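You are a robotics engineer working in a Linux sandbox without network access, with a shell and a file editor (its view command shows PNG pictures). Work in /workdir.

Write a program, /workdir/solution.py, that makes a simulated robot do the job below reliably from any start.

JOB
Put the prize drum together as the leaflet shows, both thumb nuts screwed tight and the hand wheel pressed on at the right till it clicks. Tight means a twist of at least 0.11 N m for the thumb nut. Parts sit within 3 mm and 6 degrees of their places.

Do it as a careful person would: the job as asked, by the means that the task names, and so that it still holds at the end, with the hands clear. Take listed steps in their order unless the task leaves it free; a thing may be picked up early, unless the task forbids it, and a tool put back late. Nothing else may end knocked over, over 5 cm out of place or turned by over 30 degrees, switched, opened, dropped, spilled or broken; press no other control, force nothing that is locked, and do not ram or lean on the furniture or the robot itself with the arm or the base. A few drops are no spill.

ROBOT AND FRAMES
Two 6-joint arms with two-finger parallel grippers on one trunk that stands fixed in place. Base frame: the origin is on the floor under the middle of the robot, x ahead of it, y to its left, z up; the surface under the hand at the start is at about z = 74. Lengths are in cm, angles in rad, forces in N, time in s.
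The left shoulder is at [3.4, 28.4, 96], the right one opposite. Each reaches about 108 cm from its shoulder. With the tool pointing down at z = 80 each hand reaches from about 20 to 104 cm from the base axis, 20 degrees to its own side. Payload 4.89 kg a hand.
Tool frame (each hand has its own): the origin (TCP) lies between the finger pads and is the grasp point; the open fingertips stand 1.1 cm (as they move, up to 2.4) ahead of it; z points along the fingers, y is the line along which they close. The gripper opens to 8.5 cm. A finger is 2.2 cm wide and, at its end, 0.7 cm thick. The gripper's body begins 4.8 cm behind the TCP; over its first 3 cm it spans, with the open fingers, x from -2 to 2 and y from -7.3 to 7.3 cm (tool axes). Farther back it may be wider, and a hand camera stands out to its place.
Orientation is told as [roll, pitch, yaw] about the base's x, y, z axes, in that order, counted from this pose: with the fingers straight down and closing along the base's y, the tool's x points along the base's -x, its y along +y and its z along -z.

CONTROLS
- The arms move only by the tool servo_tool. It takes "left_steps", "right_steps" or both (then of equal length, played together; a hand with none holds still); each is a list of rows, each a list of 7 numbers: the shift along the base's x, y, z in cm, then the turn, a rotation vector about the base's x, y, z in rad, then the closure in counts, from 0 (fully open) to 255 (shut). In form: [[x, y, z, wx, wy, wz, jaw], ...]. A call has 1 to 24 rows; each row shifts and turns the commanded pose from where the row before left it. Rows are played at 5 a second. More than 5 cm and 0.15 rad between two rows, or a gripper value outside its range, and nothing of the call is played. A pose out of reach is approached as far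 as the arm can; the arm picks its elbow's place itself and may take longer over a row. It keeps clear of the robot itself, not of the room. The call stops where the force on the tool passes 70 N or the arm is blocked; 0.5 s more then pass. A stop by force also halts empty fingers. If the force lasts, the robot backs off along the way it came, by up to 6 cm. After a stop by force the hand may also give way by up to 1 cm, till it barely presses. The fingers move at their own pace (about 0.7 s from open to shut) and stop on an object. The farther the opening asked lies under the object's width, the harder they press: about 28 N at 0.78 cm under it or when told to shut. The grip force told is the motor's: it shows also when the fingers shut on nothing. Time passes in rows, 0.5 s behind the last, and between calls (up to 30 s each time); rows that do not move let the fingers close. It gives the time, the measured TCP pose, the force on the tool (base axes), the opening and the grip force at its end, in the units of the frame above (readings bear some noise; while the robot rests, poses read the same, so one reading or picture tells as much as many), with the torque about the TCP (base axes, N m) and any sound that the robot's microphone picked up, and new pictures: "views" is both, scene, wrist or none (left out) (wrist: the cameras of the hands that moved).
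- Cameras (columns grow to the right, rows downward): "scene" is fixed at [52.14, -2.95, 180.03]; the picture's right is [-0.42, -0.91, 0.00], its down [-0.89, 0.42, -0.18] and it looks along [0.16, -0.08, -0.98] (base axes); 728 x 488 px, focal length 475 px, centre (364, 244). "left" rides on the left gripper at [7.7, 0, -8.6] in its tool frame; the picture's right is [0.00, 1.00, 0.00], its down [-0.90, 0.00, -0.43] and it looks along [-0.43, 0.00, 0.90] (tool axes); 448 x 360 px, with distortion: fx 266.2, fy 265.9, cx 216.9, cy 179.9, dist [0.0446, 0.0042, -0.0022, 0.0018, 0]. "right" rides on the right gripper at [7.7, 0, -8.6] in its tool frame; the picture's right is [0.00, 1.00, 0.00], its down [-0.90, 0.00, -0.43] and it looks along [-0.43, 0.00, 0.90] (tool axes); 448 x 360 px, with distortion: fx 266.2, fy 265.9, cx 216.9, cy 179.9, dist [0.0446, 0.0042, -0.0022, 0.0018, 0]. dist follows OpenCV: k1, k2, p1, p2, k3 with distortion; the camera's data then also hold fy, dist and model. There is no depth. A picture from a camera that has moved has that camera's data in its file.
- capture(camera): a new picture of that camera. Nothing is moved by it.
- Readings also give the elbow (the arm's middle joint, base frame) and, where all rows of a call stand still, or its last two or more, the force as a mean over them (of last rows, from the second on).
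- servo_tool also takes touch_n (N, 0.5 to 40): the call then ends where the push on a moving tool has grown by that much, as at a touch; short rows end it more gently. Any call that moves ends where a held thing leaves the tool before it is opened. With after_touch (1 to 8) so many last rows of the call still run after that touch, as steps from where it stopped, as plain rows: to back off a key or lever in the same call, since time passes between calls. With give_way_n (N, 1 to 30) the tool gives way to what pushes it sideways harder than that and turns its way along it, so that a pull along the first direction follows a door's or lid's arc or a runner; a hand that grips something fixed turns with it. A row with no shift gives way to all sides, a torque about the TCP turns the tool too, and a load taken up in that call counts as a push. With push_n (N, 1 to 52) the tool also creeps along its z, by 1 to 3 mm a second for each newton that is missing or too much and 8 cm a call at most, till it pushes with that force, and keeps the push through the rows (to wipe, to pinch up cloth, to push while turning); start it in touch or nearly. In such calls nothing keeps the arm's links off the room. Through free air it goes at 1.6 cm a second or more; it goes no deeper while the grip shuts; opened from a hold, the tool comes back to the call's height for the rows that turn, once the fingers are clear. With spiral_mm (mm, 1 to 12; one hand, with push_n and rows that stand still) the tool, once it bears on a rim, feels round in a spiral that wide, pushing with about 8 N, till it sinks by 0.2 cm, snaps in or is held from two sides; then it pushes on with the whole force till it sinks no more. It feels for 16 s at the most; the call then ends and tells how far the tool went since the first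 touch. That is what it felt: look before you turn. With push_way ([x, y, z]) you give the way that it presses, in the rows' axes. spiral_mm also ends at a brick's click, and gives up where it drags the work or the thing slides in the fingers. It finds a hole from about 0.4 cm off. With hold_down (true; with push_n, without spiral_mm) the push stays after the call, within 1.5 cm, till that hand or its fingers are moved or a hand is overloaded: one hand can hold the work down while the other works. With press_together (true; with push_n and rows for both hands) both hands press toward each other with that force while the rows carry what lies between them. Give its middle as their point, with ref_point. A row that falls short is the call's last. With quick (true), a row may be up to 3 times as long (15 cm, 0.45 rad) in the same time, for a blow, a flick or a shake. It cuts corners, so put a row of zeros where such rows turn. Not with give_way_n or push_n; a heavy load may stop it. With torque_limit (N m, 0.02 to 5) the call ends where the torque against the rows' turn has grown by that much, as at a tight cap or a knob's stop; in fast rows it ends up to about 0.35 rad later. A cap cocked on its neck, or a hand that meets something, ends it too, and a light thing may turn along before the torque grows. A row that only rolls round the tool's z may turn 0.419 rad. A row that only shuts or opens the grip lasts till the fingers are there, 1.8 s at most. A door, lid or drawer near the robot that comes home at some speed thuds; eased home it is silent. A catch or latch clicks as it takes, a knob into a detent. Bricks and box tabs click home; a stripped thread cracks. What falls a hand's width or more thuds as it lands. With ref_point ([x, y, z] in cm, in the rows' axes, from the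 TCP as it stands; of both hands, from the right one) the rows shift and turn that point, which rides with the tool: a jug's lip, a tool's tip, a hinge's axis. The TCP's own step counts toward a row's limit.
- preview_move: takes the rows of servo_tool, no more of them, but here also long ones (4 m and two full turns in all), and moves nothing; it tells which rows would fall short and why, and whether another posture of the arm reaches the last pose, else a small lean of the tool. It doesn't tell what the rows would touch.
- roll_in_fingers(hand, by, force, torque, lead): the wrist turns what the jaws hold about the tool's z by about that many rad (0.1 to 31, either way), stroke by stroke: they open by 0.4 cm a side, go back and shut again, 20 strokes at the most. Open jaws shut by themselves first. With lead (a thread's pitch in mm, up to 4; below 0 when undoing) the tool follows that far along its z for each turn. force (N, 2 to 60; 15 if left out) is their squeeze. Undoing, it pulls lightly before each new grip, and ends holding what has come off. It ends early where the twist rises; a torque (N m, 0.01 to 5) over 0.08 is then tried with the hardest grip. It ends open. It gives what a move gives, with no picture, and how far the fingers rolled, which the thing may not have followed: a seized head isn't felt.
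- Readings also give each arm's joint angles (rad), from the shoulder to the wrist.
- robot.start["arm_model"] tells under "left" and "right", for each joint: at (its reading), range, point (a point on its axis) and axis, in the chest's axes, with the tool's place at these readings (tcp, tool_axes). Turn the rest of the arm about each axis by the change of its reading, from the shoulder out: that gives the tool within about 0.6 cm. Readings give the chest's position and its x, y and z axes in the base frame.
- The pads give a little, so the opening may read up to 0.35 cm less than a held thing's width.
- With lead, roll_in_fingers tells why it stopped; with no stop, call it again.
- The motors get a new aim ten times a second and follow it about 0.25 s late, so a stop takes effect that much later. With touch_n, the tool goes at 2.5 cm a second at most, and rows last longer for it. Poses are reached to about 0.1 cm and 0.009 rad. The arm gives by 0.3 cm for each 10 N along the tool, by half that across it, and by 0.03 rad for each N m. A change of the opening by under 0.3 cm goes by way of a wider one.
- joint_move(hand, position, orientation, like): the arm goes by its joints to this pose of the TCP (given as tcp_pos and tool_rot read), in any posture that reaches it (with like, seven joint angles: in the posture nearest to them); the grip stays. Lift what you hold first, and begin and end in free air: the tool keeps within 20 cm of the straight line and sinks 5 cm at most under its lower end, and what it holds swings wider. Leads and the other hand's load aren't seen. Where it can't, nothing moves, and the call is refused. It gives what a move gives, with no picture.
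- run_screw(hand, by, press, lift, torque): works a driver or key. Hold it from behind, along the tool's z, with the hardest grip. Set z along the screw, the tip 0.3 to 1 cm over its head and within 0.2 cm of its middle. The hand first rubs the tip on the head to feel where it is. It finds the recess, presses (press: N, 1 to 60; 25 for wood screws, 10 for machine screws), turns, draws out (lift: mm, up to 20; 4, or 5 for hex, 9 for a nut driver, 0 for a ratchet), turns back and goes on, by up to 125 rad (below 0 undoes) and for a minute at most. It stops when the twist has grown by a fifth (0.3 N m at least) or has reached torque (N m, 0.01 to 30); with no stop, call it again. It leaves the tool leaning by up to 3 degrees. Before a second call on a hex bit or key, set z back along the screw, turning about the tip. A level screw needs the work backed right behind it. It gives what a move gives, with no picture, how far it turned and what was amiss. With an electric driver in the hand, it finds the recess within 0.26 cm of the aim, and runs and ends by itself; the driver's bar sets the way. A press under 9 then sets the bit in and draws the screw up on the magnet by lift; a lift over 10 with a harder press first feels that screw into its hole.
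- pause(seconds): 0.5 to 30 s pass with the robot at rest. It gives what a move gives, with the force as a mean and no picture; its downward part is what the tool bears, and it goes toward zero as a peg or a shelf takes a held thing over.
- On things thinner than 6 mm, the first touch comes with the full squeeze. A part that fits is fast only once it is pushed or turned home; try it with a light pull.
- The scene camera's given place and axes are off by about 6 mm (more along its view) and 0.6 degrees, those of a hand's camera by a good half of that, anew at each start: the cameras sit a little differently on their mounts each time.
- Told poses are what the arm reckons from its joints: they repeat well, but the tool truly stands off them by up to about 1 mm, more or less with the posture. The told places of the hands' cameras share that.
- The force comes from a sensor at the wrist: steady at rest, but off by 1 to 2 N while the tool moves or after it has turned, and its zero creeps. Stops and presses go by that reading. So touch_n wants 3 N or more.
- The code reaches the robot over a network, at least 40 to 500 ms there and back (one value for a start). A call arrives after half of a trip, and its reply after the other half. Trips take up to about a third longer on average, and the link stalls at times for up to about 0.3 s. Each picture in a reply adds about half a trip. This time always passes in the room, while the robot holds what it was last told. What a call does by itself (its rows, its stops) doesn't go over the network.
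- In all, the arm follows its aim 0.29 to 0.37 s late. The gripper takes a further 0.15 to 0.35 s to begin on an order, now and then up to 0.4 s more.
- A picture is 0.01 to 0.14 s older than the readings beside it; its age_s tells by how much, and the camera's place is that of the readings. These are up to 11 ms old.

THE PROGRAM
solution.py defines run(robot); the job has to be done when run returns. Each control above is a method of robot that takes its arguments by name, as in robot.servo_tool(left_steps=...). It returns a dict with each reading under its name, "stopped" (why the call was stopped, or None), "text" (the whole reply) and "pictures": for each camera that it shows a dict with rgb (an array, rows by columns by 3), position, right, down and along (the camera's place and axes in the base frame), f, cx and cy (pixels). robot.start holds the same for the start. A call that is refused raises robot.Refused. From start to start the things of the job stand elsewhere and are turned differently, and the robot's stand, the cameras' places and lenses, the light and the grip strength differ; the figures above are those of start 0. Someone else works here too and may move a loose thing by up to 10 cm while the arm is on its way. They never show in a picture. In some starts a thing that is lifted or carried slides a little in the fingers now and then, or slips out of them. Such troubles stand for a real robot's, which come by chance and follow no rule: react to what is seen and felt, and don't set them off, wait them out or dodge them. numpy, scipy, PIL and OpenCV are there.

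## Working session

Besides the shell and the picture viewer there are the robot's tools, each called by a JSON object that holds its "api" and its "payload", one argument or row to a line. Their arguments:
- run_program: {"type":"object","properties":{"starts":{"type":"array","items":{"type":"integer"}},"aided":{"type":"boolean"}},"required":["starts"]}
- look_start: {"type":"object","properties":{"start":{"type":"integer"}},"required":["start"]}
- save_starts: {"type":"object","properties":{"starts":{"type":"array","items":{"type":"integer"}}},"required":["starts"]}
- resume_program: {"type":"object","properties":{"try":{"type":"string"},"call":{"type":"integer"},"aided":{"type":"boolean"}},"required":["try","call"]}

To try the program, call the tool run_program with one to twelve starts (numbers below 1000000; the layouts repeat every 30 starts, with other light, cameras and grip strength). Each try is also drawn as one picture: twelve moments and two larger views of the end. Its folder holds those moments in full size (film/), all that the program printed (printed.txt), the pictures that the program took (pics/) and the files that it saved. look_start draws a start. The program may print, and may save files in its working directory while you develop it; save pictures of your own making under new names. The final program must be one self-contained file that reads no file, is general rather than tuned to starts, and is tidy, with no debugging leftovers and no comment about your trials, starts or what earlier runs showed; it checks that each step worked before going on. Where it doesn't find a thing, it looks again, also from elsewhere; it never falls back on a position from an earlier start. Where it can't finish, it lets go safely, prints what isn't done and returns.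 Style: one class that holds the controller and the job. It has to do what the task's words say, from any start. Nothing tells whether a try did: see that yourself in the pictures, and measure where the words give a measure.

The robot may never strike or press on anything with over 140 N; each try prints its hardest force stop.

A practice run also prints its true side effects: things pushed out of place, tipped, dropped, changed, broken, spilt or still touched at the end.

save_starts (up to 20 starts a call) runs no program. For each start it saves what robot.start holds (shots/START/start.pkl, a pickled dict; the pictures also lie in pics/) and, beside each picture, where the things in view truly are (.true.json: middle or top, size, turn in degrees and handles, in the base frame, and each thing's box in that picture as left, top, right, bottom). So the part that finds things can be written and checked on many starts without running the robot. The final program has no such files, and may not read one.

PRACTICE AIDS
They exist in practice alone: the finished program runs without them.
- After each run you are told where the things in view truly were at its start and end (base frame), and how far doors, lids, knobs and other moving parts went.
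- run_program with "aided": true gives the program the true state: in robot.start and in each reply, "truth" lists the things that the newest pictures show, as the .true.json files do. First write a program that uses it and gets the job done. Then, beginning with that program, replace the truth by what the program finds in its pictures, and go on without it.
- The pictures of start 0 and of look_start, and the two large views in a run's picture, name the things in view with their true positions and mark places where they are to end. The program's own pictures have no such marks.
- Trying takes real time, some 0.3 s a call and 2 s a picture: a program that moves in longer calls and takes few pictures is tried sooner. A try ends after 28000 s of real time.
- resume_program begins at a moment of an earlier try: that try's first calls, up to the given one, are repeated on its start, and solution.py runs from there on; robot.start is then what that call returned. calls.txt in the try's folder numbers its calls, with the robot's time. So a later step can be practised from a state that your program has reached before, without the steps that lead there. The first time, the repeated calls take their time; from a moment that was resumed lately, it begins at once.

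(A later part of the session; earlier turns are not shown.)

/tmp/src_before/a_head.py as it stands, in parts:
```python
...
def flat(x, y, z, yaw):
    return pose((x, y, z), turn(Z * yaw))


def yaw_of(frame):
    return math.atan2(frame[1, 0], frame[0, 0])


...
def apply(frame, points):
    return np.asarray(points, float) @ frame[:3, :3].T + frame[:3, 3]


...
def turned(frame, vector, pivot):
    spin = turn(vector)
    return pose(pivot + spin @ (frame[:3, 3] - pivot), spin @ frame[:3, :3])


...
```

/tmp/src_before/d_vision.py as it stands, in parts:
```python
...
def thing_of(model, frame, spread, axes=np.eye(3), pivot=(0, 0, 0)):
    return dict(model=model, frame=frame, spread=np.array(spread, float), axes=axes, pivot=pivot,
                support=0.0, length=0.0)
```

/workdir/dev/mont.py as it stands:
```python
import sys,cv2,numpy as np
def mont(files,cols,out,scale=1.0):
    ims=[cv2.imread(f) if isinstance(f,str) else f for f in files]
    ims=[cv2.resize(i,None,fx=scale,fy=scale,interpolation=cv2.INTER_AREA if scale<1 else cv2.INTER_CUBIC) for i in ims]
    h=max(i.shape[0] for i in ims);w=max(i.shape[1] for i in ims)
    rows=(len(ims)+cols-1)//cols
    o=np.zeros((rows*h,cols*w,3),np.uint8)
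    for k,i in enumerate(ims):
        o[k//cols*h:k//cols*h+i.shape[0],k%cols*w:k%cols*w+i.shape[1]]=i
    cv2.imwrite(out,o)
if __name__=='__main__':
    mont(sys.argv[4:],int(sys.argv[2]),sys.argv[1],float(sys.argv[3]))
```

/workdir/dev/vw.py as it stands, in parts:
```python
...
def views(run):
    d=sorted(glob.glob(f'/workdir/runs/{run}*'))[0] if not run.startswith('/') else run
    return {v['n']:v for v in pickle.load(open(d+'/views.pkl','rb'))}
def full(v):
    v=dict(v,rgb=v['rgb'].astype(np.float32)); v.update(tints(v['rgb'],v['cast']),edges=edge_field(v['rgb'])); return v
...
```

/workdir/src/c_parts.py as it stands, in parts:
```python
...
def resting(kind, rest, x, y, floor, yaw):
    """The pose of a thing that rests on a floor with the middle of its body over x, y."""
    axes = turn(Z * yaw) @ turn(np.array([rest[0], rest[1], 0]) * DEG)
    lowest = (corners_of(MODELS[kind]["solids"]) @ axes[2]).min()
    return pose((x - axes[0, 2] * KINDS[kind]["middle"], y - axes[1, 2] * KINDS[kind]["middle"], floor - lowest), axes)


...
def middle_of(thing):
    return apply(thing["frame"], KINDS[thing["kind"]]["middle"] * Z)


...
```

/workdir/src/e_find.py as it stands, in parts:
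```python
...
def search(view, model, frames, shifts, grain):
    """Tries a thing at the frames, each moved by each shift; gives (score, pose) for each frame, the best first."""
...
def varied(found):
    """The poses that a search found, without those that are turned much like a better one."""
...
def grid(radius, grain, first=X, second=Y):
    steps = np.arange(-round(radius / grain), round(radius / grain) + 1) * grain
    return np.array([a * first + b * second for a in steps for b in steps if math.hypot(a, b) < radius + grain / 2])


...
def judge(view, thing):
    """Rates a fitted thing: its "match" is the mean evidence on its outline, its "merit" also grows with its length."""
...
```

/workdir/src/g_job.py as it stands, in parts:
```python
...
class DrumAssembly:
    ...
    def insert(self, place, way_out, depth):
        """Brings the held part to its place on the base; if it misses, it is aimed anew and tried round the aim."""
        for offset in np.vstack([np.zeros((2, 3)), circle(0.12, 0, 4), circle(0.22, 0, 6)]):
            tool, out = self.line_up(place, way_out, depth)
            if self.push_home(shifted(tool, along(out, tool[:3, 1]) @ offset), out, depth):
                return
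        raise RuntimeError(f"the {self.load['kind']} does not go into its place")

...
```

```bash
cd /workdir && cat > /tmp/q.py <<'E'
import sys; sys.path.insert(0,'/workdir/dev')
from sv import *
E1=[];E2=[]
for r in sorted(glob.glob('/workdir/runs/02[2567]*/views.pkl')):
    V=views(r[:-10])
    for n,v in V.items():
        nx=V.get(n+1)
        if v['load'] or not nx or not nx['load'] or nx['load']['kind']!='post' or not v['truth']: 
            if not (r.count('027_start146') and n==20): continue
        for m,f,*_ in v.get('fits',[]):
            if len(m['solids'])==5 and m['solids'][0]['colour']=='timber' and f[2,2]>0.99 and np.linalg.norm((f[:3,3]-v['tool'][:3,3])[:2])<5 and abs(f[2,3]-74.8)<0.3:
                t=min((t for t in v['truth'] if t['name']=='drum post'),key=lambda t:np.linalg.norm(t['centre']-f[:3,3]))
                rack=[x for x in v['things'] if x['kind']=='rack']
                w=lambda a:(a+90)%180-90
                E1.append(w(yaw_of(f)/DEG-t['yaw'])); E2.append(w(yaw_of(rack[0]['frame'])/DEG-t['yaw']) if rack else 99)
print(len(E1)); print(np.sort(E1).round(1)); print(np.sort(E2).round(1))
V=views('027_start146'); v=V[20]; w=full(v); w['screens']=w['screens']+[(t['frame'],t['model']['solids']) for t in v['things'] if t['kind']!='post']
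for yaw in (-3,0,3,5,7,9,12):
    t=dict(thing_of(MODELS['post'],flat(71.66,14.97,74.8,yaw*DEG),ON_A_FLOOR,pivot=6*Z)); fit([w],[t]); judge(w,t); print(yaw,'->%.1f'%(yaw_of(t['frame'])/DEG),t['frame'][:3,3],'m%.2f s%.2f merit %.1f'%(t['match'],t['support'],t['merit']))
E
python /tmp/q.py
```

```text
62
[-6.7 -4.1 -2.9 -1.5 -1.2 -1.1 -1.  -0.9 -0.9 -0.8 -0.7 -0.7 -0.7 -0.7 -0.7 -0.6 -0.6 -0.5 -0.5 -0.4 -0.4 -0.4 -0.4 -0.4 -0.3 -0.3 -0.3 -0.3 -0.2 -0.2 -0.2 -0.2 -0.1 -0.1 -0.1 -0.1 -0.1 -0.1 -0.
  0.   0.1  0.2  0.2  0.2  0.2  0.3  0.3  0.3  0.3  0.3  0.4  0.4  0.5  0.5  0.6  0.6  0.6  0.6  0.8  0.9  1.1  1.4]
[-2.9 -2.9 -0.8 -0.7 -0.7 -0.7 -0.7 -0.6 -0.6 -0.6 -0.6 -0.5 -0.5 -0.5 -0.5 -0.4 -0.4 -0.4 -0.4 -0.4 -0.4 -0.4 -0.3 -0.3 -0.2 -0.2 -0.2 -0.2 -0.2 -0.2 -0.2 -0.2 -0.1 -0.1 -0.1 -0.1 -0.1  0.   0.
  0.   0.2  0.2  0.2  0.2  0.2  0.2  0.2  0.2  0.3  0.3  0.3  0.3  0.3  0.4  0.4  0.4  0.4  0.4  0.5  0.5  0.5 19.7]
-3 ->6.3 [71.69 15.02 74.75] m1.01 s0.84 merit 14.0
0 ->6.4 [71.69 15.02 74.75] m1.01 s0.83 merit 13.9
3 ->6.4 [71.69 15.02 74.75] m1.01 s0.85 merit 14.1
5 ->6.6 [71.69 15.03 74.75] m1.01 s0.83 merit 13.9
7 ->6.7 [71.68 15.03 74.75] m1.01 s0.84 merit 14.0
9 ->6.9 [71.68 15.03 74.76] m1.01 s0.83 merit 13.9
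12 ->7.2 [71.67 15.03 74.76] m1.01 s0.85 merit 14.1
```

```bash
cd /workdir && cat > /tmp/q.py <<'E'
import sys; sys.path.insert(0,'/workdir/dev')
import sv
from sv import *
import vw
V=views('027_start146'); v=V[20]; w=full(v); w['screens']=w['screens']+[(t['frame'],t['model']['solids']) for t in v['things'] if t['kind']!='post']
old=[t for t in v['things'] if t['kind']=='post'][0]; place=middle_of(old); kind='post'; model=MODELS[kind]; rest=KINDS[kind]['rests'][0]; radius=2.5
grain = max(KINDS[kind]["radius"] / 10, radius / 8, 0.25); middle=6*Z
frames = [resting(kind, rest, place[0], place[1], 74.8, yaw * DEG) for yaw in rest[2]]
S=search(w, model, frames, grid(radius, grain), grain)
print([(round(s,2),round(yaw_of(f)/DEG),f[:2,3].round(2)) for s,f in S[:5]])
for frame in varied(S)[:3]:
    spins = [turned(frame, Z * yaw * DEG, apply(frame, middle)) for yaw in (0, -2.5, 2.5)]
    s,frame=search(w, model, spins, grid(grain, grain / 3), grain / 3)[0]
    t=dict(thing_of(model,frame,ON_A_FLOOR,pivot=middle)); print('start',yaw_of(frame)/DEG,frame[:3,3])
    for i in range(3):
        fit([w],[t]); judge(w,t); print('  ->%.1f'%(yaw_of(t['frame'])/DEG),t['frame'][:3,3],'m%.2f s%.2f merit %.1f'%(t['match'],t['support'],t['merit']))
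E
python /tmp/q.py
```

```text
[(np.float64(0.61), 10, array([72.65, 15.2 ])), (np.float64(0.57), 0, array([71.72, 14.89])), (np.float64(0.57), 170, array([71.72, 14.89])), (np.float64(0.52), 20, array([71.72, 15.2 ])), (np.float64(0.43), 100, array([70.78, 15.2 ]))]
start 9.999999999999998 [72.34 15.1  74.8 ]
  ->5.6 [72.02 15.01 74.91] m0.75 s0.57 merit 7.1
  ->5.6 [71.81 15.01 75.01] m0.75 s0.65 merit 8.3
  ->5.8 [71.72 15.01 75.07] m0.74 s0.65 merit 8.1
start 172.5 [71.72 14.99 74.8 ]
  ->-179.7 [71.7  14.95 74.8 ] m0.80 s0.68 merit 9.2
  ->-173.5 [71.69 15.02 74.74] m1.00 s0.85 merit 14.1
  ->-173.4 [71.71 15.02 74.72] m1.00 s0.84 merit 14.0
start 100.0 [70.57 15.2  74.8 ]
  ->98.3 [70.69 15.23 74.77] m0.34 s0.55 merit 1.2
  ->98.3 [70.71 15.24 74.75] m0.34 s0.48 merit 0.3
  ->98.4 [70.71 15.25 74.73] m0.43 s0.48 merit 1.6
```

```bash
cd /workdir && ls && cat build.sh && wc -l src/*.py && cat src/a_head.py src/b_shapes.py src/c_parts.py
```

```text
__pycache__
build.sh
dev
pics
runs
shots
solution.py
src
start0
v
#!/bin/bash
cd /workdir
if [ "$1" = final ]; then cat src/[a-g]_*.py > solution.py; else cat src/[a-g]_*.py dev/debug.py > solution.py; fi
python -m py_compile solution.py && wc -l solution.py
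   75 src/a_head.py
   63 src/b_shapes.py
  128 src/c_parts.py
  182 src/d_vision.py
  216 src/e_find.py
  221 src/f_arm.py
  682 src/g_job.py
 1567 total
"""Puts the prize drum together as its leaflet shows.

Lengths are in cm and angles in rad.  A pose is a 4 x 4 matrix in the robot's base frame.
"""
import itertools
import math

import cv2
import numpy as np
from scipy.optimize import linprog
from scipy.spatial.transform import Rotation

X, Y, Z = np.eye(3)
DEG = math.pi / 180
TABLE = 74.0
FELT = TABLE + 0.8
HANDS = ("left", "right")


# ---------------------------------------------------------------------------- geometry

def unit(v):
    return v / np.maximum(np.linalg.norm(v, axis=-1, keepdims=True), 1e-12)


def turn(vector):
    return Rotation.from_rotvec(vector).as_matrix()


def turn_between(a, b):
    """The rotation vector that takes the axes a to the axes b."""
    return Rotation.from_matrix(b @ a.T).as_rotvec()


def angle(a, b):
    return math.acos(np.clip(unit(a) @ unit(b), -1, 1))


def pose(position=(0, 0, 0), axes=np.eye(3)):
    result = np.eye(4)
    result[:3, :3], result[:3, 3] = axes, position
    return result


def flat(x, y, z, yaw):
    return pose((x, y, z), turn(Z * yaw))


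def yaw_of(frame):
    return math.atan2(frame[1, 0], frame[0, 0])


def inverse(frame):
    return pose(-frame[:3, :3].T @ frame[:3, 3], frame[:3, :3].T)


def apply(frame, points):
    return np.asarray(points, float) @ frame[:3, :3].T + frame[:3, 3]


def shifted(frame, shift):
    return pose(frame[:3, 3] + shift, frame[:3, :3])


def turned(frame, vector, pivot):
    spin = turn(vector)
    return pose(pivot + spin @ (frame[:3, 3] - pivot), spin @ frame[:3, :3])


def along(direction, hint):
    """Axes whose z is the direction and whose x lies as near to the hint as it can."""
    z = unit(direction)
    y = unit(np.cross(z, hint))
    return np.stack([np.cross(y, z), y, z], 1)


# ---------------------------------------------------------------------------- shapes

def circle(radius, z, sides=32, x=0.0, y=0.0):
    a = (np.arange(sides) + 0.5) * 2 * math.pi / sides
    return np.stack([x + radius * np.cos(a), y + radius * np.sin(a), np.full(sides, z)], 1)


def oblong(wide, deep, z, x=0.0, y=0.0):
    return np.array([[x + i * wide / 2, y + j * deep / 2, z] for i, j in ((1, 1), (-1, 1), (-1, -1), (1, -1))])


def closed(ring):
    return np.vstack([ring, ring[:1]])


def solid(foot, top, colour=None, frame=np.eye(4), drawn=True):
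    """The convex body between two rings: its faces, and its edges with the two faces at each."""
    foot, top = apply(frame, foot), apply(frame, top)
    n, middle = len(foot), (foot + top).mean(0) / 2
    i, j = np.arange(n), np.roll(np.arange(n), -1)
    caps = [np.cross(ring[1] - ring[0], ring[2] - ring[0]) for ring in (foot, top)]
    normals = unit(np.vstack([np.cross(foot[j] - foot, top - foot), caps]))
    anchors = np.vstack([foot, foot[0], top[0]])
    normals *= np.sign(((anchors - middle) * normals).sum(1))[:, None]
    faces = np.stack([np.r_[i, i, i], np.r_[np.full(n, n), np.full(n, n + 1), np.roll(i, 1)]], 1)
    return dict(normals=normals, offsets=(normals * anchors).sum(1), faces=faces, colour=colour, drawn=drawn,
                starts=np.vstack([foot, top, foot]), ends=np.vstack([foot[j], top[j], top]),
                sharp=(normals[faces[:, 0]] * normals[faces[:, 1]]).sum(1) < 0.8,
                corners=np.vstack([foot, top]), middle=middle)


def block(wide, deep, z0, z1, x=0.0, y=0.0, **more):
    return solid(oblong(wide, deep, z0, x, y), oblong(wide, deep, z1, x, y), **more)


def lathe(profile, sides=32, **more):
    """The bodies that a list of (radius, height) sweeps round the z axis."""
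    return [solid(circle(r0, z0, sides), circle(r1, z1, sides), **more)
            for (r0, z0), (r1, z1) in zip(profile, profile[1:]) if z1 > z0]


def shape(solids=(), rims=(), lining=None):
    """A thing's model: convex bodies, and the rims of its hollows with the colour inside them."""
    return dict(solids=list(solids), rims=list(rims), lining=lining)


def corners_of(solids):
    return np.vstack([body["corners"] for body in solids])


def edge_points(solids, step):
    """Points on all edges of these bodies, about a step apart."""
    points = np.vstack([np.linspace(start, end, 2 + int(np.linalg.norm(end - start) / step))
                        for body in solids for start, end in zip(body["starts"], body["ends"])])
    return points[np.unique(np.round(points / step * 1.5), axis=0, return_index=True)[1]]


def with_part(model, part, frame):
    """A model with the bodies of another added at this pose."""
    bodies = [solid(*np.split(body["corners"], 2), body["colour"], frame, body["drawn"]) for body in part["solids"]]
    return dict(model, solids=model["solids"] + bodies)

# ---------------------------------------------------------------------------- the kit

BASE_TOP = 2.8
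SOCKETS = (np.array([6.8, 3.0, 0.8]), np.array([-6.8, 3.0, 0.8]))
RECESS = np.array([0.0, -5.2, 2.2])
AXLE = np.array([0.0, 3.0, 11.3])
RACK_HOLES = (4.5 * X, -4.5 * X)
STUD_TOP = 12.28
NUT_WIDTH = 2.7
LONG_END, SHORT_END, SLEEVE_END = 10.38, 8.13, 5.87


def half_stud(side):
    a = np.linspace(0.59, math.pi - 0.59, 6)
    ring = np.stack([0.79 * np.cos(a), side * 0.79 * np.sin(a), np.zeros(6)], 1)
    return solid(ring + 11.24 * Z, ring + STUD_TOP * Z, "yellow")


SHAFT = (lathe([(0.63, -SLEEVE_END), (0.63, -2.5)], 16, colour="yellow")
         + lathe([(0.63, 2.5), (0.63, SLEEVE_END)], 16, colour="yellow")
         + lathe([(0.39, -SHORT_END), (0.39, -SLEEVE_END)], 16)
         + lathe([(0.39, SLEEVE_END), (0.39, LONG_END)], 16))
MODELS = dict(
    leaflet=shape([solid(oblong(42, 0.3, 0, 0, -9.5), oblong(42, 0.3, 26.5, 0, 5.5), "white"),
                   solid(oblong(42, 19, 0), oblong(42, 2, 26, 0, 6.3), drawn=False)]),
    tray=shape([block(25, 26, 0, 0.8, drawn=False)]
               + [block(0.5, 26, 0, 1.4, side * 12.25, 0, drawn=False) for side in (1, -1)]
               + [block(25, 0.5, 0, 1.4, 0, side * 12.75, drawn=False) for side in (1, -1)],
               [closed(oblong(24, 25, 1.4))], "green"),
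    rack=shape([block(15, 5, 0, 1.6, colour="timber")]),
    base=shape([block(19.9, 16.9, 0, BASE_TOP, colour="timber")],
               [closed(oblong(1.66, 2.26, BASE_TOP, *socket[:2])) for socket in SOCKETS]
               + [closed(circle(2.35, BASE_TOP, 24, *RECESS[:2]))]),
    dish=shape(lathe([(2.13, 0), (2.71, 2.25)], colour="white")),
    post=shape([block(1.6, 2.2, 0, 10.1, colour="timber"), half_stud(1), half_stud(-1)]
               + [block(1.6, 0.66, 10.1, 11.24, 0, side * 0.77, colour="timber") for side in (1, -1)]),
    drum=shape(lathe([(5.0, -2.5), (5.19, -2.3), (5.19, 2.3), (5.0, 2.5)], 8, colour="red") + SHAFT),
    nut=shape(lathe([(1.325, 0), (1.325, 1.72)], colour="yellow"), [closed(circle(0.8, 0, 16))], "shade"),
    wheel=shape(lathe([(0.96, 0), (0.96, 1.4), (1.8, 1.4), (2.09, 1.65), (2.09, 2.6), (1.8, 2.92)], colour="blue")))

# Once mounted, the drum spins freely: its body is then only something in the way, with no known outline.
MOUNTED = dict(MODELS, drum=shape(lathe([(5.2, -2.5), (5.2, 2.5)], 16, drawn=False) + SHAFT))

# For each kind of thing: how many there are; the colour, radius and height of the patch that it shows from above;
# how far from that patch to search for it; the middle of its body; and the ways it can rest, the usual one first
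# (a tilt in degrees about its x and y, and the yaws that look different).
KINDS = dict(
    leaflet=dict(count=1, colour="white", radius=12, height=8, search=22, middle=0,
                 rests=[(0, 0, range(-138, -41, 8))]),
    tray=dict(count=2, colour="green", radius=11, height=1, search=6, middle=0, rests=[(0, 0, range(-135, -44, 6))]),
    base=dict(count=1, colour="timber", radius=8, height=2.9, search=5, middle=0, rests=[(0, 0, range(0, 360, 6))]),
    rack=dict(count=1, colour="timber", radius=3.5, height=1.6, search=6, middle=0, rests=[(0, 0, range(0, 180, 6))]),
    post=dict(count=2, colour="timber", radius=1.5, height=1.5, search=4, middle=6.0,
              rests=[(0, 0, range(0, 180, 10)), (90, 0, range(0, 360, 8)), (0, 90, range(0, 360, 8))]),
    drum=dict(count=1, colour="red", radius=3.5, height=7, search=3, middle=0,
              rests=[(90, 0, range(0, 360, 6)), (49, 0, range(0, 360, 10)), (122, 0, range(0, 360, 10))]),
    dish=dict(count=1, colour="white", radius=2.5, height=2, search=2, middle=1.1,
              rests=[(0, 0, [0]), (76, 0, range(0, 360, 20)), (180, 0, [0])]),
    wheel=dict(count=1, colour="blue", radius=2, height=2.2, search=2, middle=2.1,
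               rests=[(0, 0, [0]), (57, 0, range(0, 360, 20)), (90, 0, range(0, 360, 20)), (180, 0, [0])]),
    nut=dict(count=2, colour="yellow", radius=1.3, height=1.5, search=2, middle=0.9,
             rests=[(0, 0, [0]), (90, 0, range(0, 360, 20)), (180, 0, [0])]))
STUD = dict(colour="yellow", radius=0.7, height=STUD_TOP)
PARTS = ("post", "drum", "dish", "wheel", "nut")
SKINS = {kind: edge_points(MODELS[kind]["solids"], 0.4) for kind in PARTS}

# The leaflet's steps: a name, the kind of part, its pose on the base, the way out of that place, and how deep it goes.
NUT_RUN = 0.45
STEPS = [("the dish in the recess", "dish", pose(RECESS), Z, 0.6),
         ("the right post in its socket", "post", pose(SOCKETS[0]), Z, 2.0),
         ("the left post in its socket", "post", pose(SOCKETS[1]), Z, 2.0),
         ("the drum in the posts' slots", "drum", pose(AXLE, along(X, Y)), Z, 2.17),
         ("the right thumb nut screwed tight", "nut", pose(SOCKETS[0] + (11.25 + NUT_RUN) * Z), Z, 0.58),
         ("the left thumb nut screwed tight", "nut", pose(SOCKETS[1] + (11.25 + NUT_RUN) * Z), Z, 0.58),
         ("the hand wheel pressed on", "wheel", pose(AXLE + 9.0 * X, along(X, Y)), X, 1.4)]


def resting(kind, rest, x, y, floor, yaw):
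    """The pose of a thing that rests on a floor with the middle of its body over x, y."""
    axes = turn(Z * yaw) @ turn(np.array([rest[0], rest[1], 0]) * DEG)
    lowest = (corners_of(MODELS[kind]["solids"]) @ axes[2]).min()
    return pose((x - axes[0, 2] * KINDS[kind]["middle"], y - axes[1, 2] * KINDS[kind]["middle"], floor - lowest), axes)


def leanings(yaw):
    """The ways in which a post can rest when it is stuck aslant in the mouth of a hole that has this yaw."""
    yaws = [yaw / DEG, yaw / DEG + 180]
    return [rest for lean in (8, 14, 20) for rest in ((lean, 0, yaws), (0, lean, yaws))]


def middle_of(thing):
    return apply(thing["frame"], KINDS[thing["kind"]]["middle"] * Z)


def floor_under(points, things):
    """The height of the table, a tray's felt or the base's top under these points."""
    height = np.full(np.shape(points)[:-1], TABLE)
    for thing in things:
        if thing["kind"] in ("tray", "base"):
            corner = thing["model"]["solids"][0]["corners"].max(0)
            inside = (np.abs(apply(inverse(thing["frame"]), points)[..., :2]) < corner[:2]).all(-1)
            height = np.where(inside, TABLE + corner[2], height)
    return height


def fingertip(width):
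    """How far ahead of the TCP the fingers end at this opening."""
    return math.sqrt(5.715 ** 2 - (width / 2 - 0.6) ** 2) - 3.28


def pads(width):
    """The outline, in the tool frame, that the finger pads show against what lies beyond them."""
    path = np.array([[0.84, 0.6, 0], [0.84, 0, 0], [-1.1, 0, 0], [-1.1, 0, -3.73], [-1.1, 0.4, -3.73]])
    path += [0.03, 0.495 * width + 0.015, fingertip(width) - 0.085]
    return shape([], [path, path * [1, -1, 1]])


def fingers(width):
    """Bodies, in the tool frame, that cover all that the hand's camera sees of the gripper."""
    tip, bodies = fingertip(width), []
    for side in (1, -1):
        bodies.append(solid(oblong(2.5, 2.3, tip - 3.9, 0, side * (width / 2 + 1.05)),
                            oblong(2.5, 1.0, tip + 0.1, 0, side * (width / 2 + 0.4))))
        bodies.append(solid(oblong(4.2, 6.0, -8.0, 0, side * 3.4),
                            oblong(4.2, 3.0, tip - 3.6, 0, side * (width / 2 + 1.3))))
    return bodies
```

```bash
cd /workdir && cat src/d_vision.py src/e_find.py
```

```text
# ---------------------------------------------------------------------------- pictures

def project(view, points):
    """Pixels of points in the base frame, and their depths."""
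    local = apply(inverse(view["camera"]), points)
    depth = np.maximum(local[..., 2], 1e-3)
    x, y = local[..., 0] / depth, local[..., 1] / depth
    k1, k2, p1, p2, k3 = view["dist"]
    r2 = np.minimum(x * x + y * y, 4.0)
    gain = 1 + r2 * (k1 + r2 * (k2 + r2 * k3))
    bent = np.stack([x * gain + 2 * p1 * x * y + p2 * (r2 + 2 * x * x),
                     y * gain + p1 * (r2 + 2 * y * y) + 2 * p2 * x * y], -1)
    return bent * view["focal"] + view["centre"], local[..., 2]


def framed(view, pixels, margin):
    height, width = view["rgb"].shape[:2]
    return ((pixels >= margin) & (pixels <= np.array([width, height]) - 1 - margin)).all(-1)


def sample(image, pixels):
    pixels = pixels.astype(np.float32)
    return cv2.remap(image, pixels[..., 0], pixels[..., 1], cv2.INTER_LINEAR, borderMode=cv2.BORDER_REPLICATE)


def hidden(eye, points, frame, solids):
    """Which points the bodies at this pose hide from the eye."""
    back = inverse(frame)
    eye, points = apply(back, eye), apply(back, points)
    result = np.zeros(len(points), bool)
    for body in solids:
        start = body["normals"] @ eye - body["offsets"] + 0.012
        slope = (points - eye) @ body["normals"].T
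        cross = -start / np.where(np.abs(slope) < 1e-9, 1e-9, slope)
        enters = np.where(slope < 0, cross, 0).max(1)
        leaves = np.where(slope >= 0, cross, 1).min(1)
        result |= enters < np.minimum(leaves, 1)
    return result


def outline(view, model, frame, screens=(), step=3.0):
    """Points on the edges of a thing that this view shows, with their pixels and outward normals."""
    eye = view["camera"][:3, 3]
    local = apply(inverse(frame), eye)
    starts, ends, inner, colours = [], [], [], []
    for body in model["solids"]:
        facing = (body["normals"] @ local > body["offsets"])[body["faces"]]
        rim = facing[:, 0] != facing[:, 1]
        keep = (rim | (facing.all(1) & body["sharp"])) & body["drawn"]
        starts.append(body["starts"][keep])
        ends.append(body["ends"][keep])
        inner.append(np.tile(body["middle"], (keep.sum(), 1)))
        colours += [body["colour"] if outer else None for outer in rim[keep]]
    for path in model["rims"]:
        starts.append(path[:-1])
        ends.append(path[1:])
        inner.append(np.tile(path.mean(0), (len(path) - 1, 1)))
        colours += [model["lining"]] * (len(path) - 1)
    starts, ends, inner = (apply(frame, np.vstack(v)) for v in (starts, ends, inner))
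    length = np.linalg.norm(project(view, starts)[0] - project(view, ends)[0], axis=1)
    count = np.clip(np.round(length / step), 1, 60).astype(int)
    edge = np.repeat(np.arange(len(count)), count)
    share = (np.arange(len(edge)) - np.repeat(np.cumsum(count) - count, count) + 0.5) / count[edge]
    way = (ends - starts)[edge]
    points = starts[edge] + way * share[:, None]
    pixels, depth = project(view, points)
    tangent = unit(project(view, points + 0.01 * unit(way))[0] - pixels)
    normals = tangent[:, ::-1] * [1, -1]
    normals *= np.sign(((pixels - project(view, inner[edge])[0]) * normals).sum(1, keepdims=True) + 1e-9)
    keep = framed(view, pixels, 3) & (depth > 2)
    for place, solids in [(frame, model["solids"]), *view["screens"], *screens]:
        keep[keep] = ~hidden(eye, points[keep], place, solids)
    points, pixels, normals = points[keep], pixels[keep], normals[keep]
    pull = np.stack([((project(view, points + 0.01 * axis)[0] - pixels) * normals).sum(1) / 0.01
                     for axis in (X, Y, Z)], 1)
    return dict(points=points, pixels=pixels, normals=normals, pull=pull, edge=edge[keep], share=share[keep],
                weights=np.minimum(length / count / step, 1)[edge][keep],
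                colours=np.array(colours, object)[edge][keep])


def edge_profiles(view, line, reach):
    """How much of an edge the picture shows at each half pixel along the normals of an outline."""
    offsets = np.arange(-round(2 * reach) - 4, round(2 * reach) + 5) / 2
    across = line["pixels"][:, None] + line["normals"][:, None] * offsets[None, :, None]
    side = (line["normals"][:, ::-1] * [1, -1])[:, None]
    rgb = sum(sample(view["rgb"], across + side * s) for s in (-1, 0, 1)) / 3
    slope = rgb[:, 2:] - rgb[:, :-2]
    grey = slope.mean(2, keepdims=True)
    size = np.sqrt(grey[..., 0] ** 2 + 4 * ((slope - grey) ** 2).sum(2))
    light = cv2.blur(rgb.mean(2), (13, 1))[:, 1:-1] + 15
    return size[:, 3:-3], (size / light)[:, 3:-3], across[:, 4:-4]


def nearest_edges(view, line, reach):
    """For each point of an outline, how far outward the picture's edge lies, and how clear it is."""
    size, contrast, _ = edge_profiles(view, line, reach + 1)
    offsets = (np.arange(size.shape[1]) - size.shape[1] // 2) / 2
    peak = np.zeros(size.shape, bool)
    peak[:, 2:-2] = (size[:, 2:-2] >= size[:, 1:-3]) & (size[:, 2:-2] > size[:, 3:-1])
    merit = peak * contrast / (contrast + 0.12) * np.exp(-0.5 * (offsets / (0.6 * reach)) ** 2)
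    row, best = np.arange(len(size)), np.clip(merit.argmax(1), 2, size.shape[1] - 3)
    before, at, after = (size[row, best + k] for k in (-2, 0, 2))
    fine = np.clip((before - after) / np.minimum(2 * (before - 2 * at + after), -1e-6), -0.5, 0.5)
    clear = np.clip((contrast[row, best] - 0.025) / 0.08, 0, 1) * (merit[row, best] > 0)
    return offsets[best] + fine, clear


def rows_of(line, axes, pivot):
    """Pixels that an outline moves outward for shifts along, and turns about, these axes."""
    return np.hstack([line["pull"] @ axes, np.cross(line["points"] - pivot, line["pull"]) @ axes])


def moved(frame, step, axes, pivot):
    return shifted(turned(frame, axes @ step[3:], pivot), axes @ step[:3])


def fit(views, things, reaches=(3, 2, 1.5), mount=None):
    """Moves things till their outlines lie on the edges in the views.

    A thing may shift along and turn about its "axes" by about its "spread".  With the spread of a
    camera's mount, the views' camera is moved too and its correction is returned.
    """
    spread = np.concatenate([thing["spread"] for thing in things] + [np.zeros(6) if mount is None else mount])
    total, correction = np.zeros(len(spread)), np.eye(4)
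    for reach in reaches:
        rows, misses, weights, owners = [], [], [], []
        for view, (k, thing) in itertools.product(views, enumerate(things)):
            others = [(other["frame"], other["model"]["solids"]) for other in things if other is not thing]
            line = outline(view, thing["model"], thing["frame"], others)
            if len(line["pixels"]) == 0:
                continue
            miss, clear = nearest_edges(view, line, reach)
            row = np.zeros((len(miss), len(spread)))
            row[:, 6 * k:6 * k + 6] = rows_of(line, thing["axes"], apply(thing["frame"], thing["pivot"]))
            row[:, -6:] = -rows_of(line, view["camera"][:3, :3], view["camera"][:3, 3])
            rows.append(row * spread)
            misses.append(miss)
            weights.append(np.stack([line["weights"], clear], 1))
            owners.append(np.full(len(miss), k))
        if not rows:
            break
        rows, misses, owners = np.vstack(rows), np.concatenate(misses), np.concatenate(owners)
        length, clear = np.vstack(weights).T
        step = np.zeros(len(spread))
        for scale in np.geomspace(reach, 0.3 * reach, 5):
            weight = length * clear / (1 + ((misses - rows @ step) / scale) ** 2) ** 2
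            step = np.linalg.solve(rows.T @ (rows * weight[:, None]) + np.eye(len(step)),
                                   rows.T @ (weight * misses) - total)
        total += step
        near = clear * (np.abs(misses - rows @ step) < 0.9)
        step *= spread
        for k, thing in enumerate(things):
            pivot = apply(thing["frame"], thing["pivot"])
            thing["frame"] = moved(thing["frame"], step[6 * k:6 * k + 6], thing["axes"], pivot)
            thing["length"] = length[owners == k].sum()
            thing["support"] = (length * near)[owners == k].sum() / max(thing["length"], 1)
        change = pose(step[-6:-3], turn(step[-3:]))
        correction = correction @ change
        for view in views:
            view["camera"] = view["camera"] @ change
    return correction


def calibrate(views):
    """A hand camera's true place on its tool, from where the mean of these views shows the open finger pads."""
    view = dict(views[0], rgb=sum(view["rgb"] for view in views) / len(views), camera=CAMERA_MOUNT, screens=[])
    target = thing_of(pads(OPEN), np.eye(4), np.zeros(6))
    line = outline(view, target["model"], target["frame"])
    contrast = edge_profiles(view, line, 30)[1]
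    contrast = cv2.blur(contrast / (contrast + 0.15), (5, 1))
    shifts = np.array(list(itertools.product(*[np.arange(-0.9, 0.91, 0.06)] * 2, np.arange(-1.35, 1.36, 0.15))))
    places = np.clip(np.round(60 - 2 * shifts @ (line["pull"] @ CAMERA_MOUNT[:3, :3]).T).astype(int), 0, 120)
    scores = contrast[np.arange(len(contrast)), places].mean(1) - 0.02 * (shifts ** 2).sum(1)
    view["camera"] = CAMERA_MOUNT @ pose(shifts[scores.argmax()])
    fit([view], [target], (3, 2, 1.5, 1.5), np.array([1, 1, 1, 0.002, 0.002, 0.004]))
    return view["camera"]


def thing_of(model, frame, spread, axes=np.eye(3), pivot=(0, 0, 0)):
    return dict(model=model, frame=frame, spread=np.array(spread, float), axes=axes, pivot=pivot,
                support=0.0, length=0.0)


# ---------------------------------------------------------------------------- finding things

# How far a fit may shift and turn a thing that rests on a level floor, and one that leans on something.
ON_A_FLOOR = (1, 1, 0.1, 0.01, 0.01, 0.1)
ASLANT = (1, 1, 0.2, 0.05, 0.05, 0.1)


def ramp(value, low, high):
    return np.clip((value - low) / (high - low), 0, 1)


def chroma(rgb):
    logs = np.log(cv2.GaussianBlur(rgb, (0, 0), 0.8) + 6)
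    return logs[..., 0] - logs[..., 1], logs[..., 1] - logs[..., 2]


def wood_cast(rgb):
    """The colour in which a camera shows the table's wood."""
    u, v = chroma(rgb)
    wood = (u > 0.03) & (u < 0.45) & (v > 0.15) & (v < 0.75) & (rgb.mean(2) > 50)
    return (np.median(u[wood]), np.median(v[wood])) if wood.sum() > 2000 else (0.15, 0.29)


def tints(rgb, cast):
    """How much each pixel looks like each of the kit's colours, from 0 to 1, and how deep in shade it lies."""
    u, v = (channel - zero for channel, zero in zip(chroma(rgb), cast))
    light = rgb.mean(2) / np.percentile(rgb[::4, ::4].mean(2), 75)
    red, blue = ramp(u, 0.28, 0.45), ramp(-v, 0.48, 0.62)
    yellow = ramp(v - 1.2 * np.maximum(u - 0.05, 0), 0.18, 0.35)
    green = ramp(0.8 * v - u, 0.08, 0.2) * ramp(-u, 0.12, 0.25)
    plain = (1 - red) * (1 - yellow) * (1 - green) * (1 - blue)
    maps = dict(red=red, blue=blue * ramp(-u, 0.1, 0.25), yellow=yellow, green=green,
                white=plain * ramp(-v, 0.08, 0.15) * ramp(light, 0.4, 0.7), timber=plain * ramp(u, 0.02, 0.09),
                ground=np.maximum(green, plain * ramp(v, -0.18, -0.1) * ramp(light, 0.15, 0.3)),
                shade=-np.log(np.clip(light, 0.05, 1)))
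    return {name: image.astype(np.float32) for name, image in maps.items()}


def edge_field(rgb):
    """The picture's edges as vectors of up to unit length, at twice the angle of their normals."""
    smooth = cv2.GaussianBlur(rgb, (0, 0), 0.7)
    grey = smooth.mean(2, keepdims=True)
    image = np.dstack([grey, 2 * (smooth - grey)])
    dx, dy = cv2.Sobel(image, -1, 1, 0) / 8, cv2.Sobel(image, -1, 0, 1) / 8
    floor = (0.04 * (cv2.blur(grey, (7, 7)) + 15)) ** 2
    field = np.dstack([(dx * dx - dy * dy).sum(2), (2 * dx * dy).sum(2)])
    return field / ((dx * dx + dy * dy).sum(2) + floor)[..., None]


def evidence(maps, line, pixels, gap):
    """How much each point of an outline, at these pixels, has an edge, and its colour only on its inner side."""
    nx, ny = line["normals"].T
    score = (sample(maps["edges"], pixels) * np.stack([nx * nx - ny * ny, 2 * nx * ny], 1)).sum(-1)
    for colour in set(line["colours"]) - {None}:
        own = line["colours"] == colour
        step = gap * line["normals"][own]
        score[:, own] += sample(maps[colour], pixels[:, own] - step) - sample(maps[colour], pixels[:, own] + step)
    return score * framed(maps, pixels, 1)


def search(view, model, frames, shifts, grain):
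    """Tries a thing at the frames, each moved by each shift; gives (score, pose) for each frame, the best first."""
    blur = max(0.6 * grain * view["focal"][0] / np.linalg.norm(frames[0][:3, 3] - view["camera"][:3, 3]), 0.7)
    colours = {body["colour"] for body in model["solids"]} | {model["lining"]}
    maps = {name: cv2.GaussianBlur(view[name], (0, 0), blur) for name in colours - {None} | {"edges"}}
    maps.update(rgb=view["rgb"], edges=maps["edges"] * max(0.8 * blur, 1))
    found = []
    for frame in frames:
        line = outline(view, model, frame, step=max(3, 1.5 * blur))
        if len(line["points"]) > 3:
            pixels = project(view, line["points"] + shifts[:, None])[0]
            scores = evidence(maps, line, pixels, 1 + blur) @ line["weights"] / (line["weights"].sum() + 4)
            found.append((scores.max(), shifted(frame, shifts[scores.argmax()])))
    return sorted(found, key=lambda entry: -entry[0])


def varied(found):
    """The poses that a search found, without those that are turned much like a better one."""
    frames = []
    for _, frame in found:
        if all(np.linalg.norm(frame[:3, :3] - other[:3, :3]) > 0.55 for other in frames):
            frames.append(frame)
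    return frames


def grid(radius, grain, first=X, second=Y):
    steps = np.arange(-round(radius / grain), round(radius / grain) + 1) * grain
    return np.array([a * first + b * second for a in steps for b in steps if math.hypot(a, b) < radius + grain / 2])


def patches(view, size, things):
    """Places among the things, the likeliest first, where the view shows a patch of this colour, radius and height."""
    points = np.stack(np.meshgrid(np.arange(30, 125, 0.5), np.arange(-80, 65, 0.5), 0, indexing="ij"), -1)[:, :, 0]
    points[..., 2] = floor_under(points, things) + size["height"]
    pixels, depth = project(view, points)
    seen = framed(view, pixels, 1) & (depth > 3) & (np.hypot(points[..., 0], points[..., 1]) < 120)
    for place, solids in view["screens"]:
        seen[seen] = ~hidden(view["camera"][:3, 3], points[seen], place, solids)
    colour, ground = (sample(view[name], pixels) * seen for name in (size["colour"], "ground"))

    def mean(image, radius):
        return cv2.blur(image, (2 * round(1.77 * radius) + 1,) * 2)

    wide = 1.3 * size["radius"] + 2
    score = (mean(colour, size["radius"]) - mean(colour, wide)) * ramp(mean(ground, wide), 0.1, 0.3)
    places = []
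    while len(places) < 6 and score.max() > 0.1:
        places.append(points[np.unravel_index(score.argmax(), score.shape)])
        score[np.linalg.norm(points - places[-1], axis=2) < 1.8 * size["radius"]] = 0
    return places


def judge(view, thing):
    """Rates a fitted thing: its "match" is the mean evidence on its outline, its "merit" also grows with its length."""
    line = outline(view, thing["model"], thing["frame"])
    scores = evidence(view, line, line["pixels"][None], 2)[0] if len(line["points"]) else np.zeros(0)
    length, brass = line["weights"].sum(), (line["pixels"] - line["normals"])[line["colours"] == "yellow"]
    thing["match"] = scores @ line["weights"] / (length + 4)
    thing["merit"] = (thing["match"] + thing["support"] - 0.8) * math.sqrt(length)
    thing["shows_brass"] = len(brass) > 0 and sample(view["yellow"], brass[None]).mean() > 0.08
    return thing


def convincing(thing, foreseen):
    """Whether a fitted thing is really there.  A post has nearly the table's colour: its outline and stud must tell."""
    match, support = thing["match"], thing["support"]
    if thing["kind"] != "post":
        return match > 0.8 and support > 0.45
    standing = thing["frame"][2, 2] > 0.9
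    if standing and foreseen:
        return match > 0.33 and support > 0.55
    return match > 0.55 and support > (0.85 if not thing["shows_brass"] else 0.63 if standing else 0.72)


def apart(place, things):
    return all(np.linalg.norm((place - middle_of(thing))[:2]) > 1.5 * KINDS[thing["kind"]]["radius"] for thing in things)


def settled(kind, frame, scenery):
    """A part's pose once it has sunk from this one as low as the table and the low things on it let it."""
    levels = np.arange(TABLE + 5, TABLE - 0.15, -0.1)
    for _ in range(2):
        points, middle = apply(frame, SKINS[kind]), apply(frame, KINDS[kind]["middle"] * Z)
        points = points[points[:, 2] < points[:, 2].min() + 5]
        floors = levels[(distances(points[:, None] * [1, 1, 0] + levels[:, None] * Z, scenery) <= 0).argmax(1)]
        plane = np.c_[np.ones(len(points)), (points - middle)[:, :2]]
        rise, a, b = linprog(X, -plane, points[:, 2] - floors, bounds=[(None, None), (-0.4, 0.4), (-0.4, 0.4)]).x
        frame = shifted(turned(frame, np.arctan([b, -a, 0]), middle), rise * Z)
    return frame


def propped(view, thing):
    """A part that was fitted lying on a level floor, fitted anew as propped on what it overlaps; None if on nothing."""
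    kind, frame, scenery = thing["kind"], thing["frame"], view["screens"]
    if thing["level"] and distances(apply(frame, SKINS[kind]) + 0.35 * Z, scenery).min() > 0:
        return None
    for grain in (0.3, 0.1):
        frame = settled(kind, frame, scenery)
        spins = [turned(frame, Z * yaw * grain / 4, apply(frame, thing["pivot"])) for yaw in range(-3, 4)]
        for _, frame in search(view, thing["model"], spins, grid(6 * grain, grain), grain)[:1]:
            thing = dict(thing, frame=frame, spread=ASLANT, rest=None)
    thing = dict(thing, frame=settled(kind, frame, scenery))
    fit([view], [thing])
    return judge(view, thing)


def recognise(view, kind, model, floors, place, radius, rests):
    """The thing of this kind that best fits the view, of those that could rest within the radius of the place."""
    grain = max(KINDS[kind]["radius"] / 10, radius / 8, 0.25)
    middle, usual, things = KINDS[kind]["middle"] * Z, KINDS[kind]["rests"], []
    for rest, floor in itertools.product(rests, set(floor_under(place + grid(radius, radius / 2), floors))):
        frames = [resting(kind, rest, place[0], place[1], floor, yaw * DEG) for yaw in rest[2]]
        for frame in varied(search(view, model, frames, grid(radius, grain), grain))[:6]:
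            spins = [turned(frame, Z * yaw * DEG, apply(frame, middle)) for yaw in (0, -2.5, 2.5)[:len(frames)]]
            for _, frame in search(view, model, spins, grid(grain, grain / 3), grain / 3)[:1]:
                thing = dict(thing_of(model, frame, ON_A_FLOOR if rest in usual else ASLANT, pivot=middle),
                             kind=kind, rest=rest, seen_in=view["number"], close="tool" in view)
                fit([view], [thing])
                thing["level"] = floor_under(middle_of(thing), floors) == floor
                things += [judge(view, thing)] if is_shown(view, thing) else []
    best = sorted(things, key=lambda thing: -thing["merit"])[:4 if kind in PARTS else 0]
    best = [propped(view, thing) for thing in best if kind != "post" or thing["rest"] in usual[1:]]
    things = [thing for thing in things if thing["level"]] + [thing for thing in best if thing and is_shown(view, thing)]
    return max(things, default=None,
               key=lambda thing: thing["merit"] + 0.3 * (thing["rest"] is usual[0]) - 0.3 * (thing["rest"] is None))


def refind(view, thing, frames, shifts, grain):
    """The thing fitted to the view from where it was, or shifted, or from a trial pose if that fits much better."""
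    model, frame = thing["model"], thing["frame"]
    starts = ([(1.0, frame)] + [(0.9, start) for _, start in search(view, model, [frame], shifts, grain)]
              + [(0.78, start) for _, start in search(view, model, frames, shifts, grain)[:3]])
    fits = [dict(thing, frame=start, weight=weight) for weight, start in starts]
    for trial in fits:
        fit([view], [trial])
        step = np.array([apply(trial["frame"] - frame, thing["pivot"]),
                         turn_between(frame[:3, :3], trial["frame"][:3, :3])]) @ thing["axes"]
        judge(view, trial)["merit"] -= 0.1 * np.abs(step.ravel() / thing["spread"]).sum()
    return max(fits, key=lambda trial: trial["merit"] * trial["weight"])


def share_shown(view, thing):
    """How much of a thing lies in a view and is hidden by nothing else."""
    points = apply(thing["frame"], np.vstack([share * body["corners"] + (1 - share) * body["middle"]
                                              for body in thing["model"]["solids"] for share in (0.4, 0.9)]))
    pixels, depth = project(view, points)
    seen = framed(view, pixels, 3) & (depth > 3)
    for place, solids in view["screens"]:
        seen[seen] = ~hidden(view["camera"][:3, 3], points[seen], place, solids)
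    return seen.mean()


def is_shown(view, thing):
    return share_shown(view, thing) > (0.1 if thing["kind"] == "leaflet" else 0.55)
```

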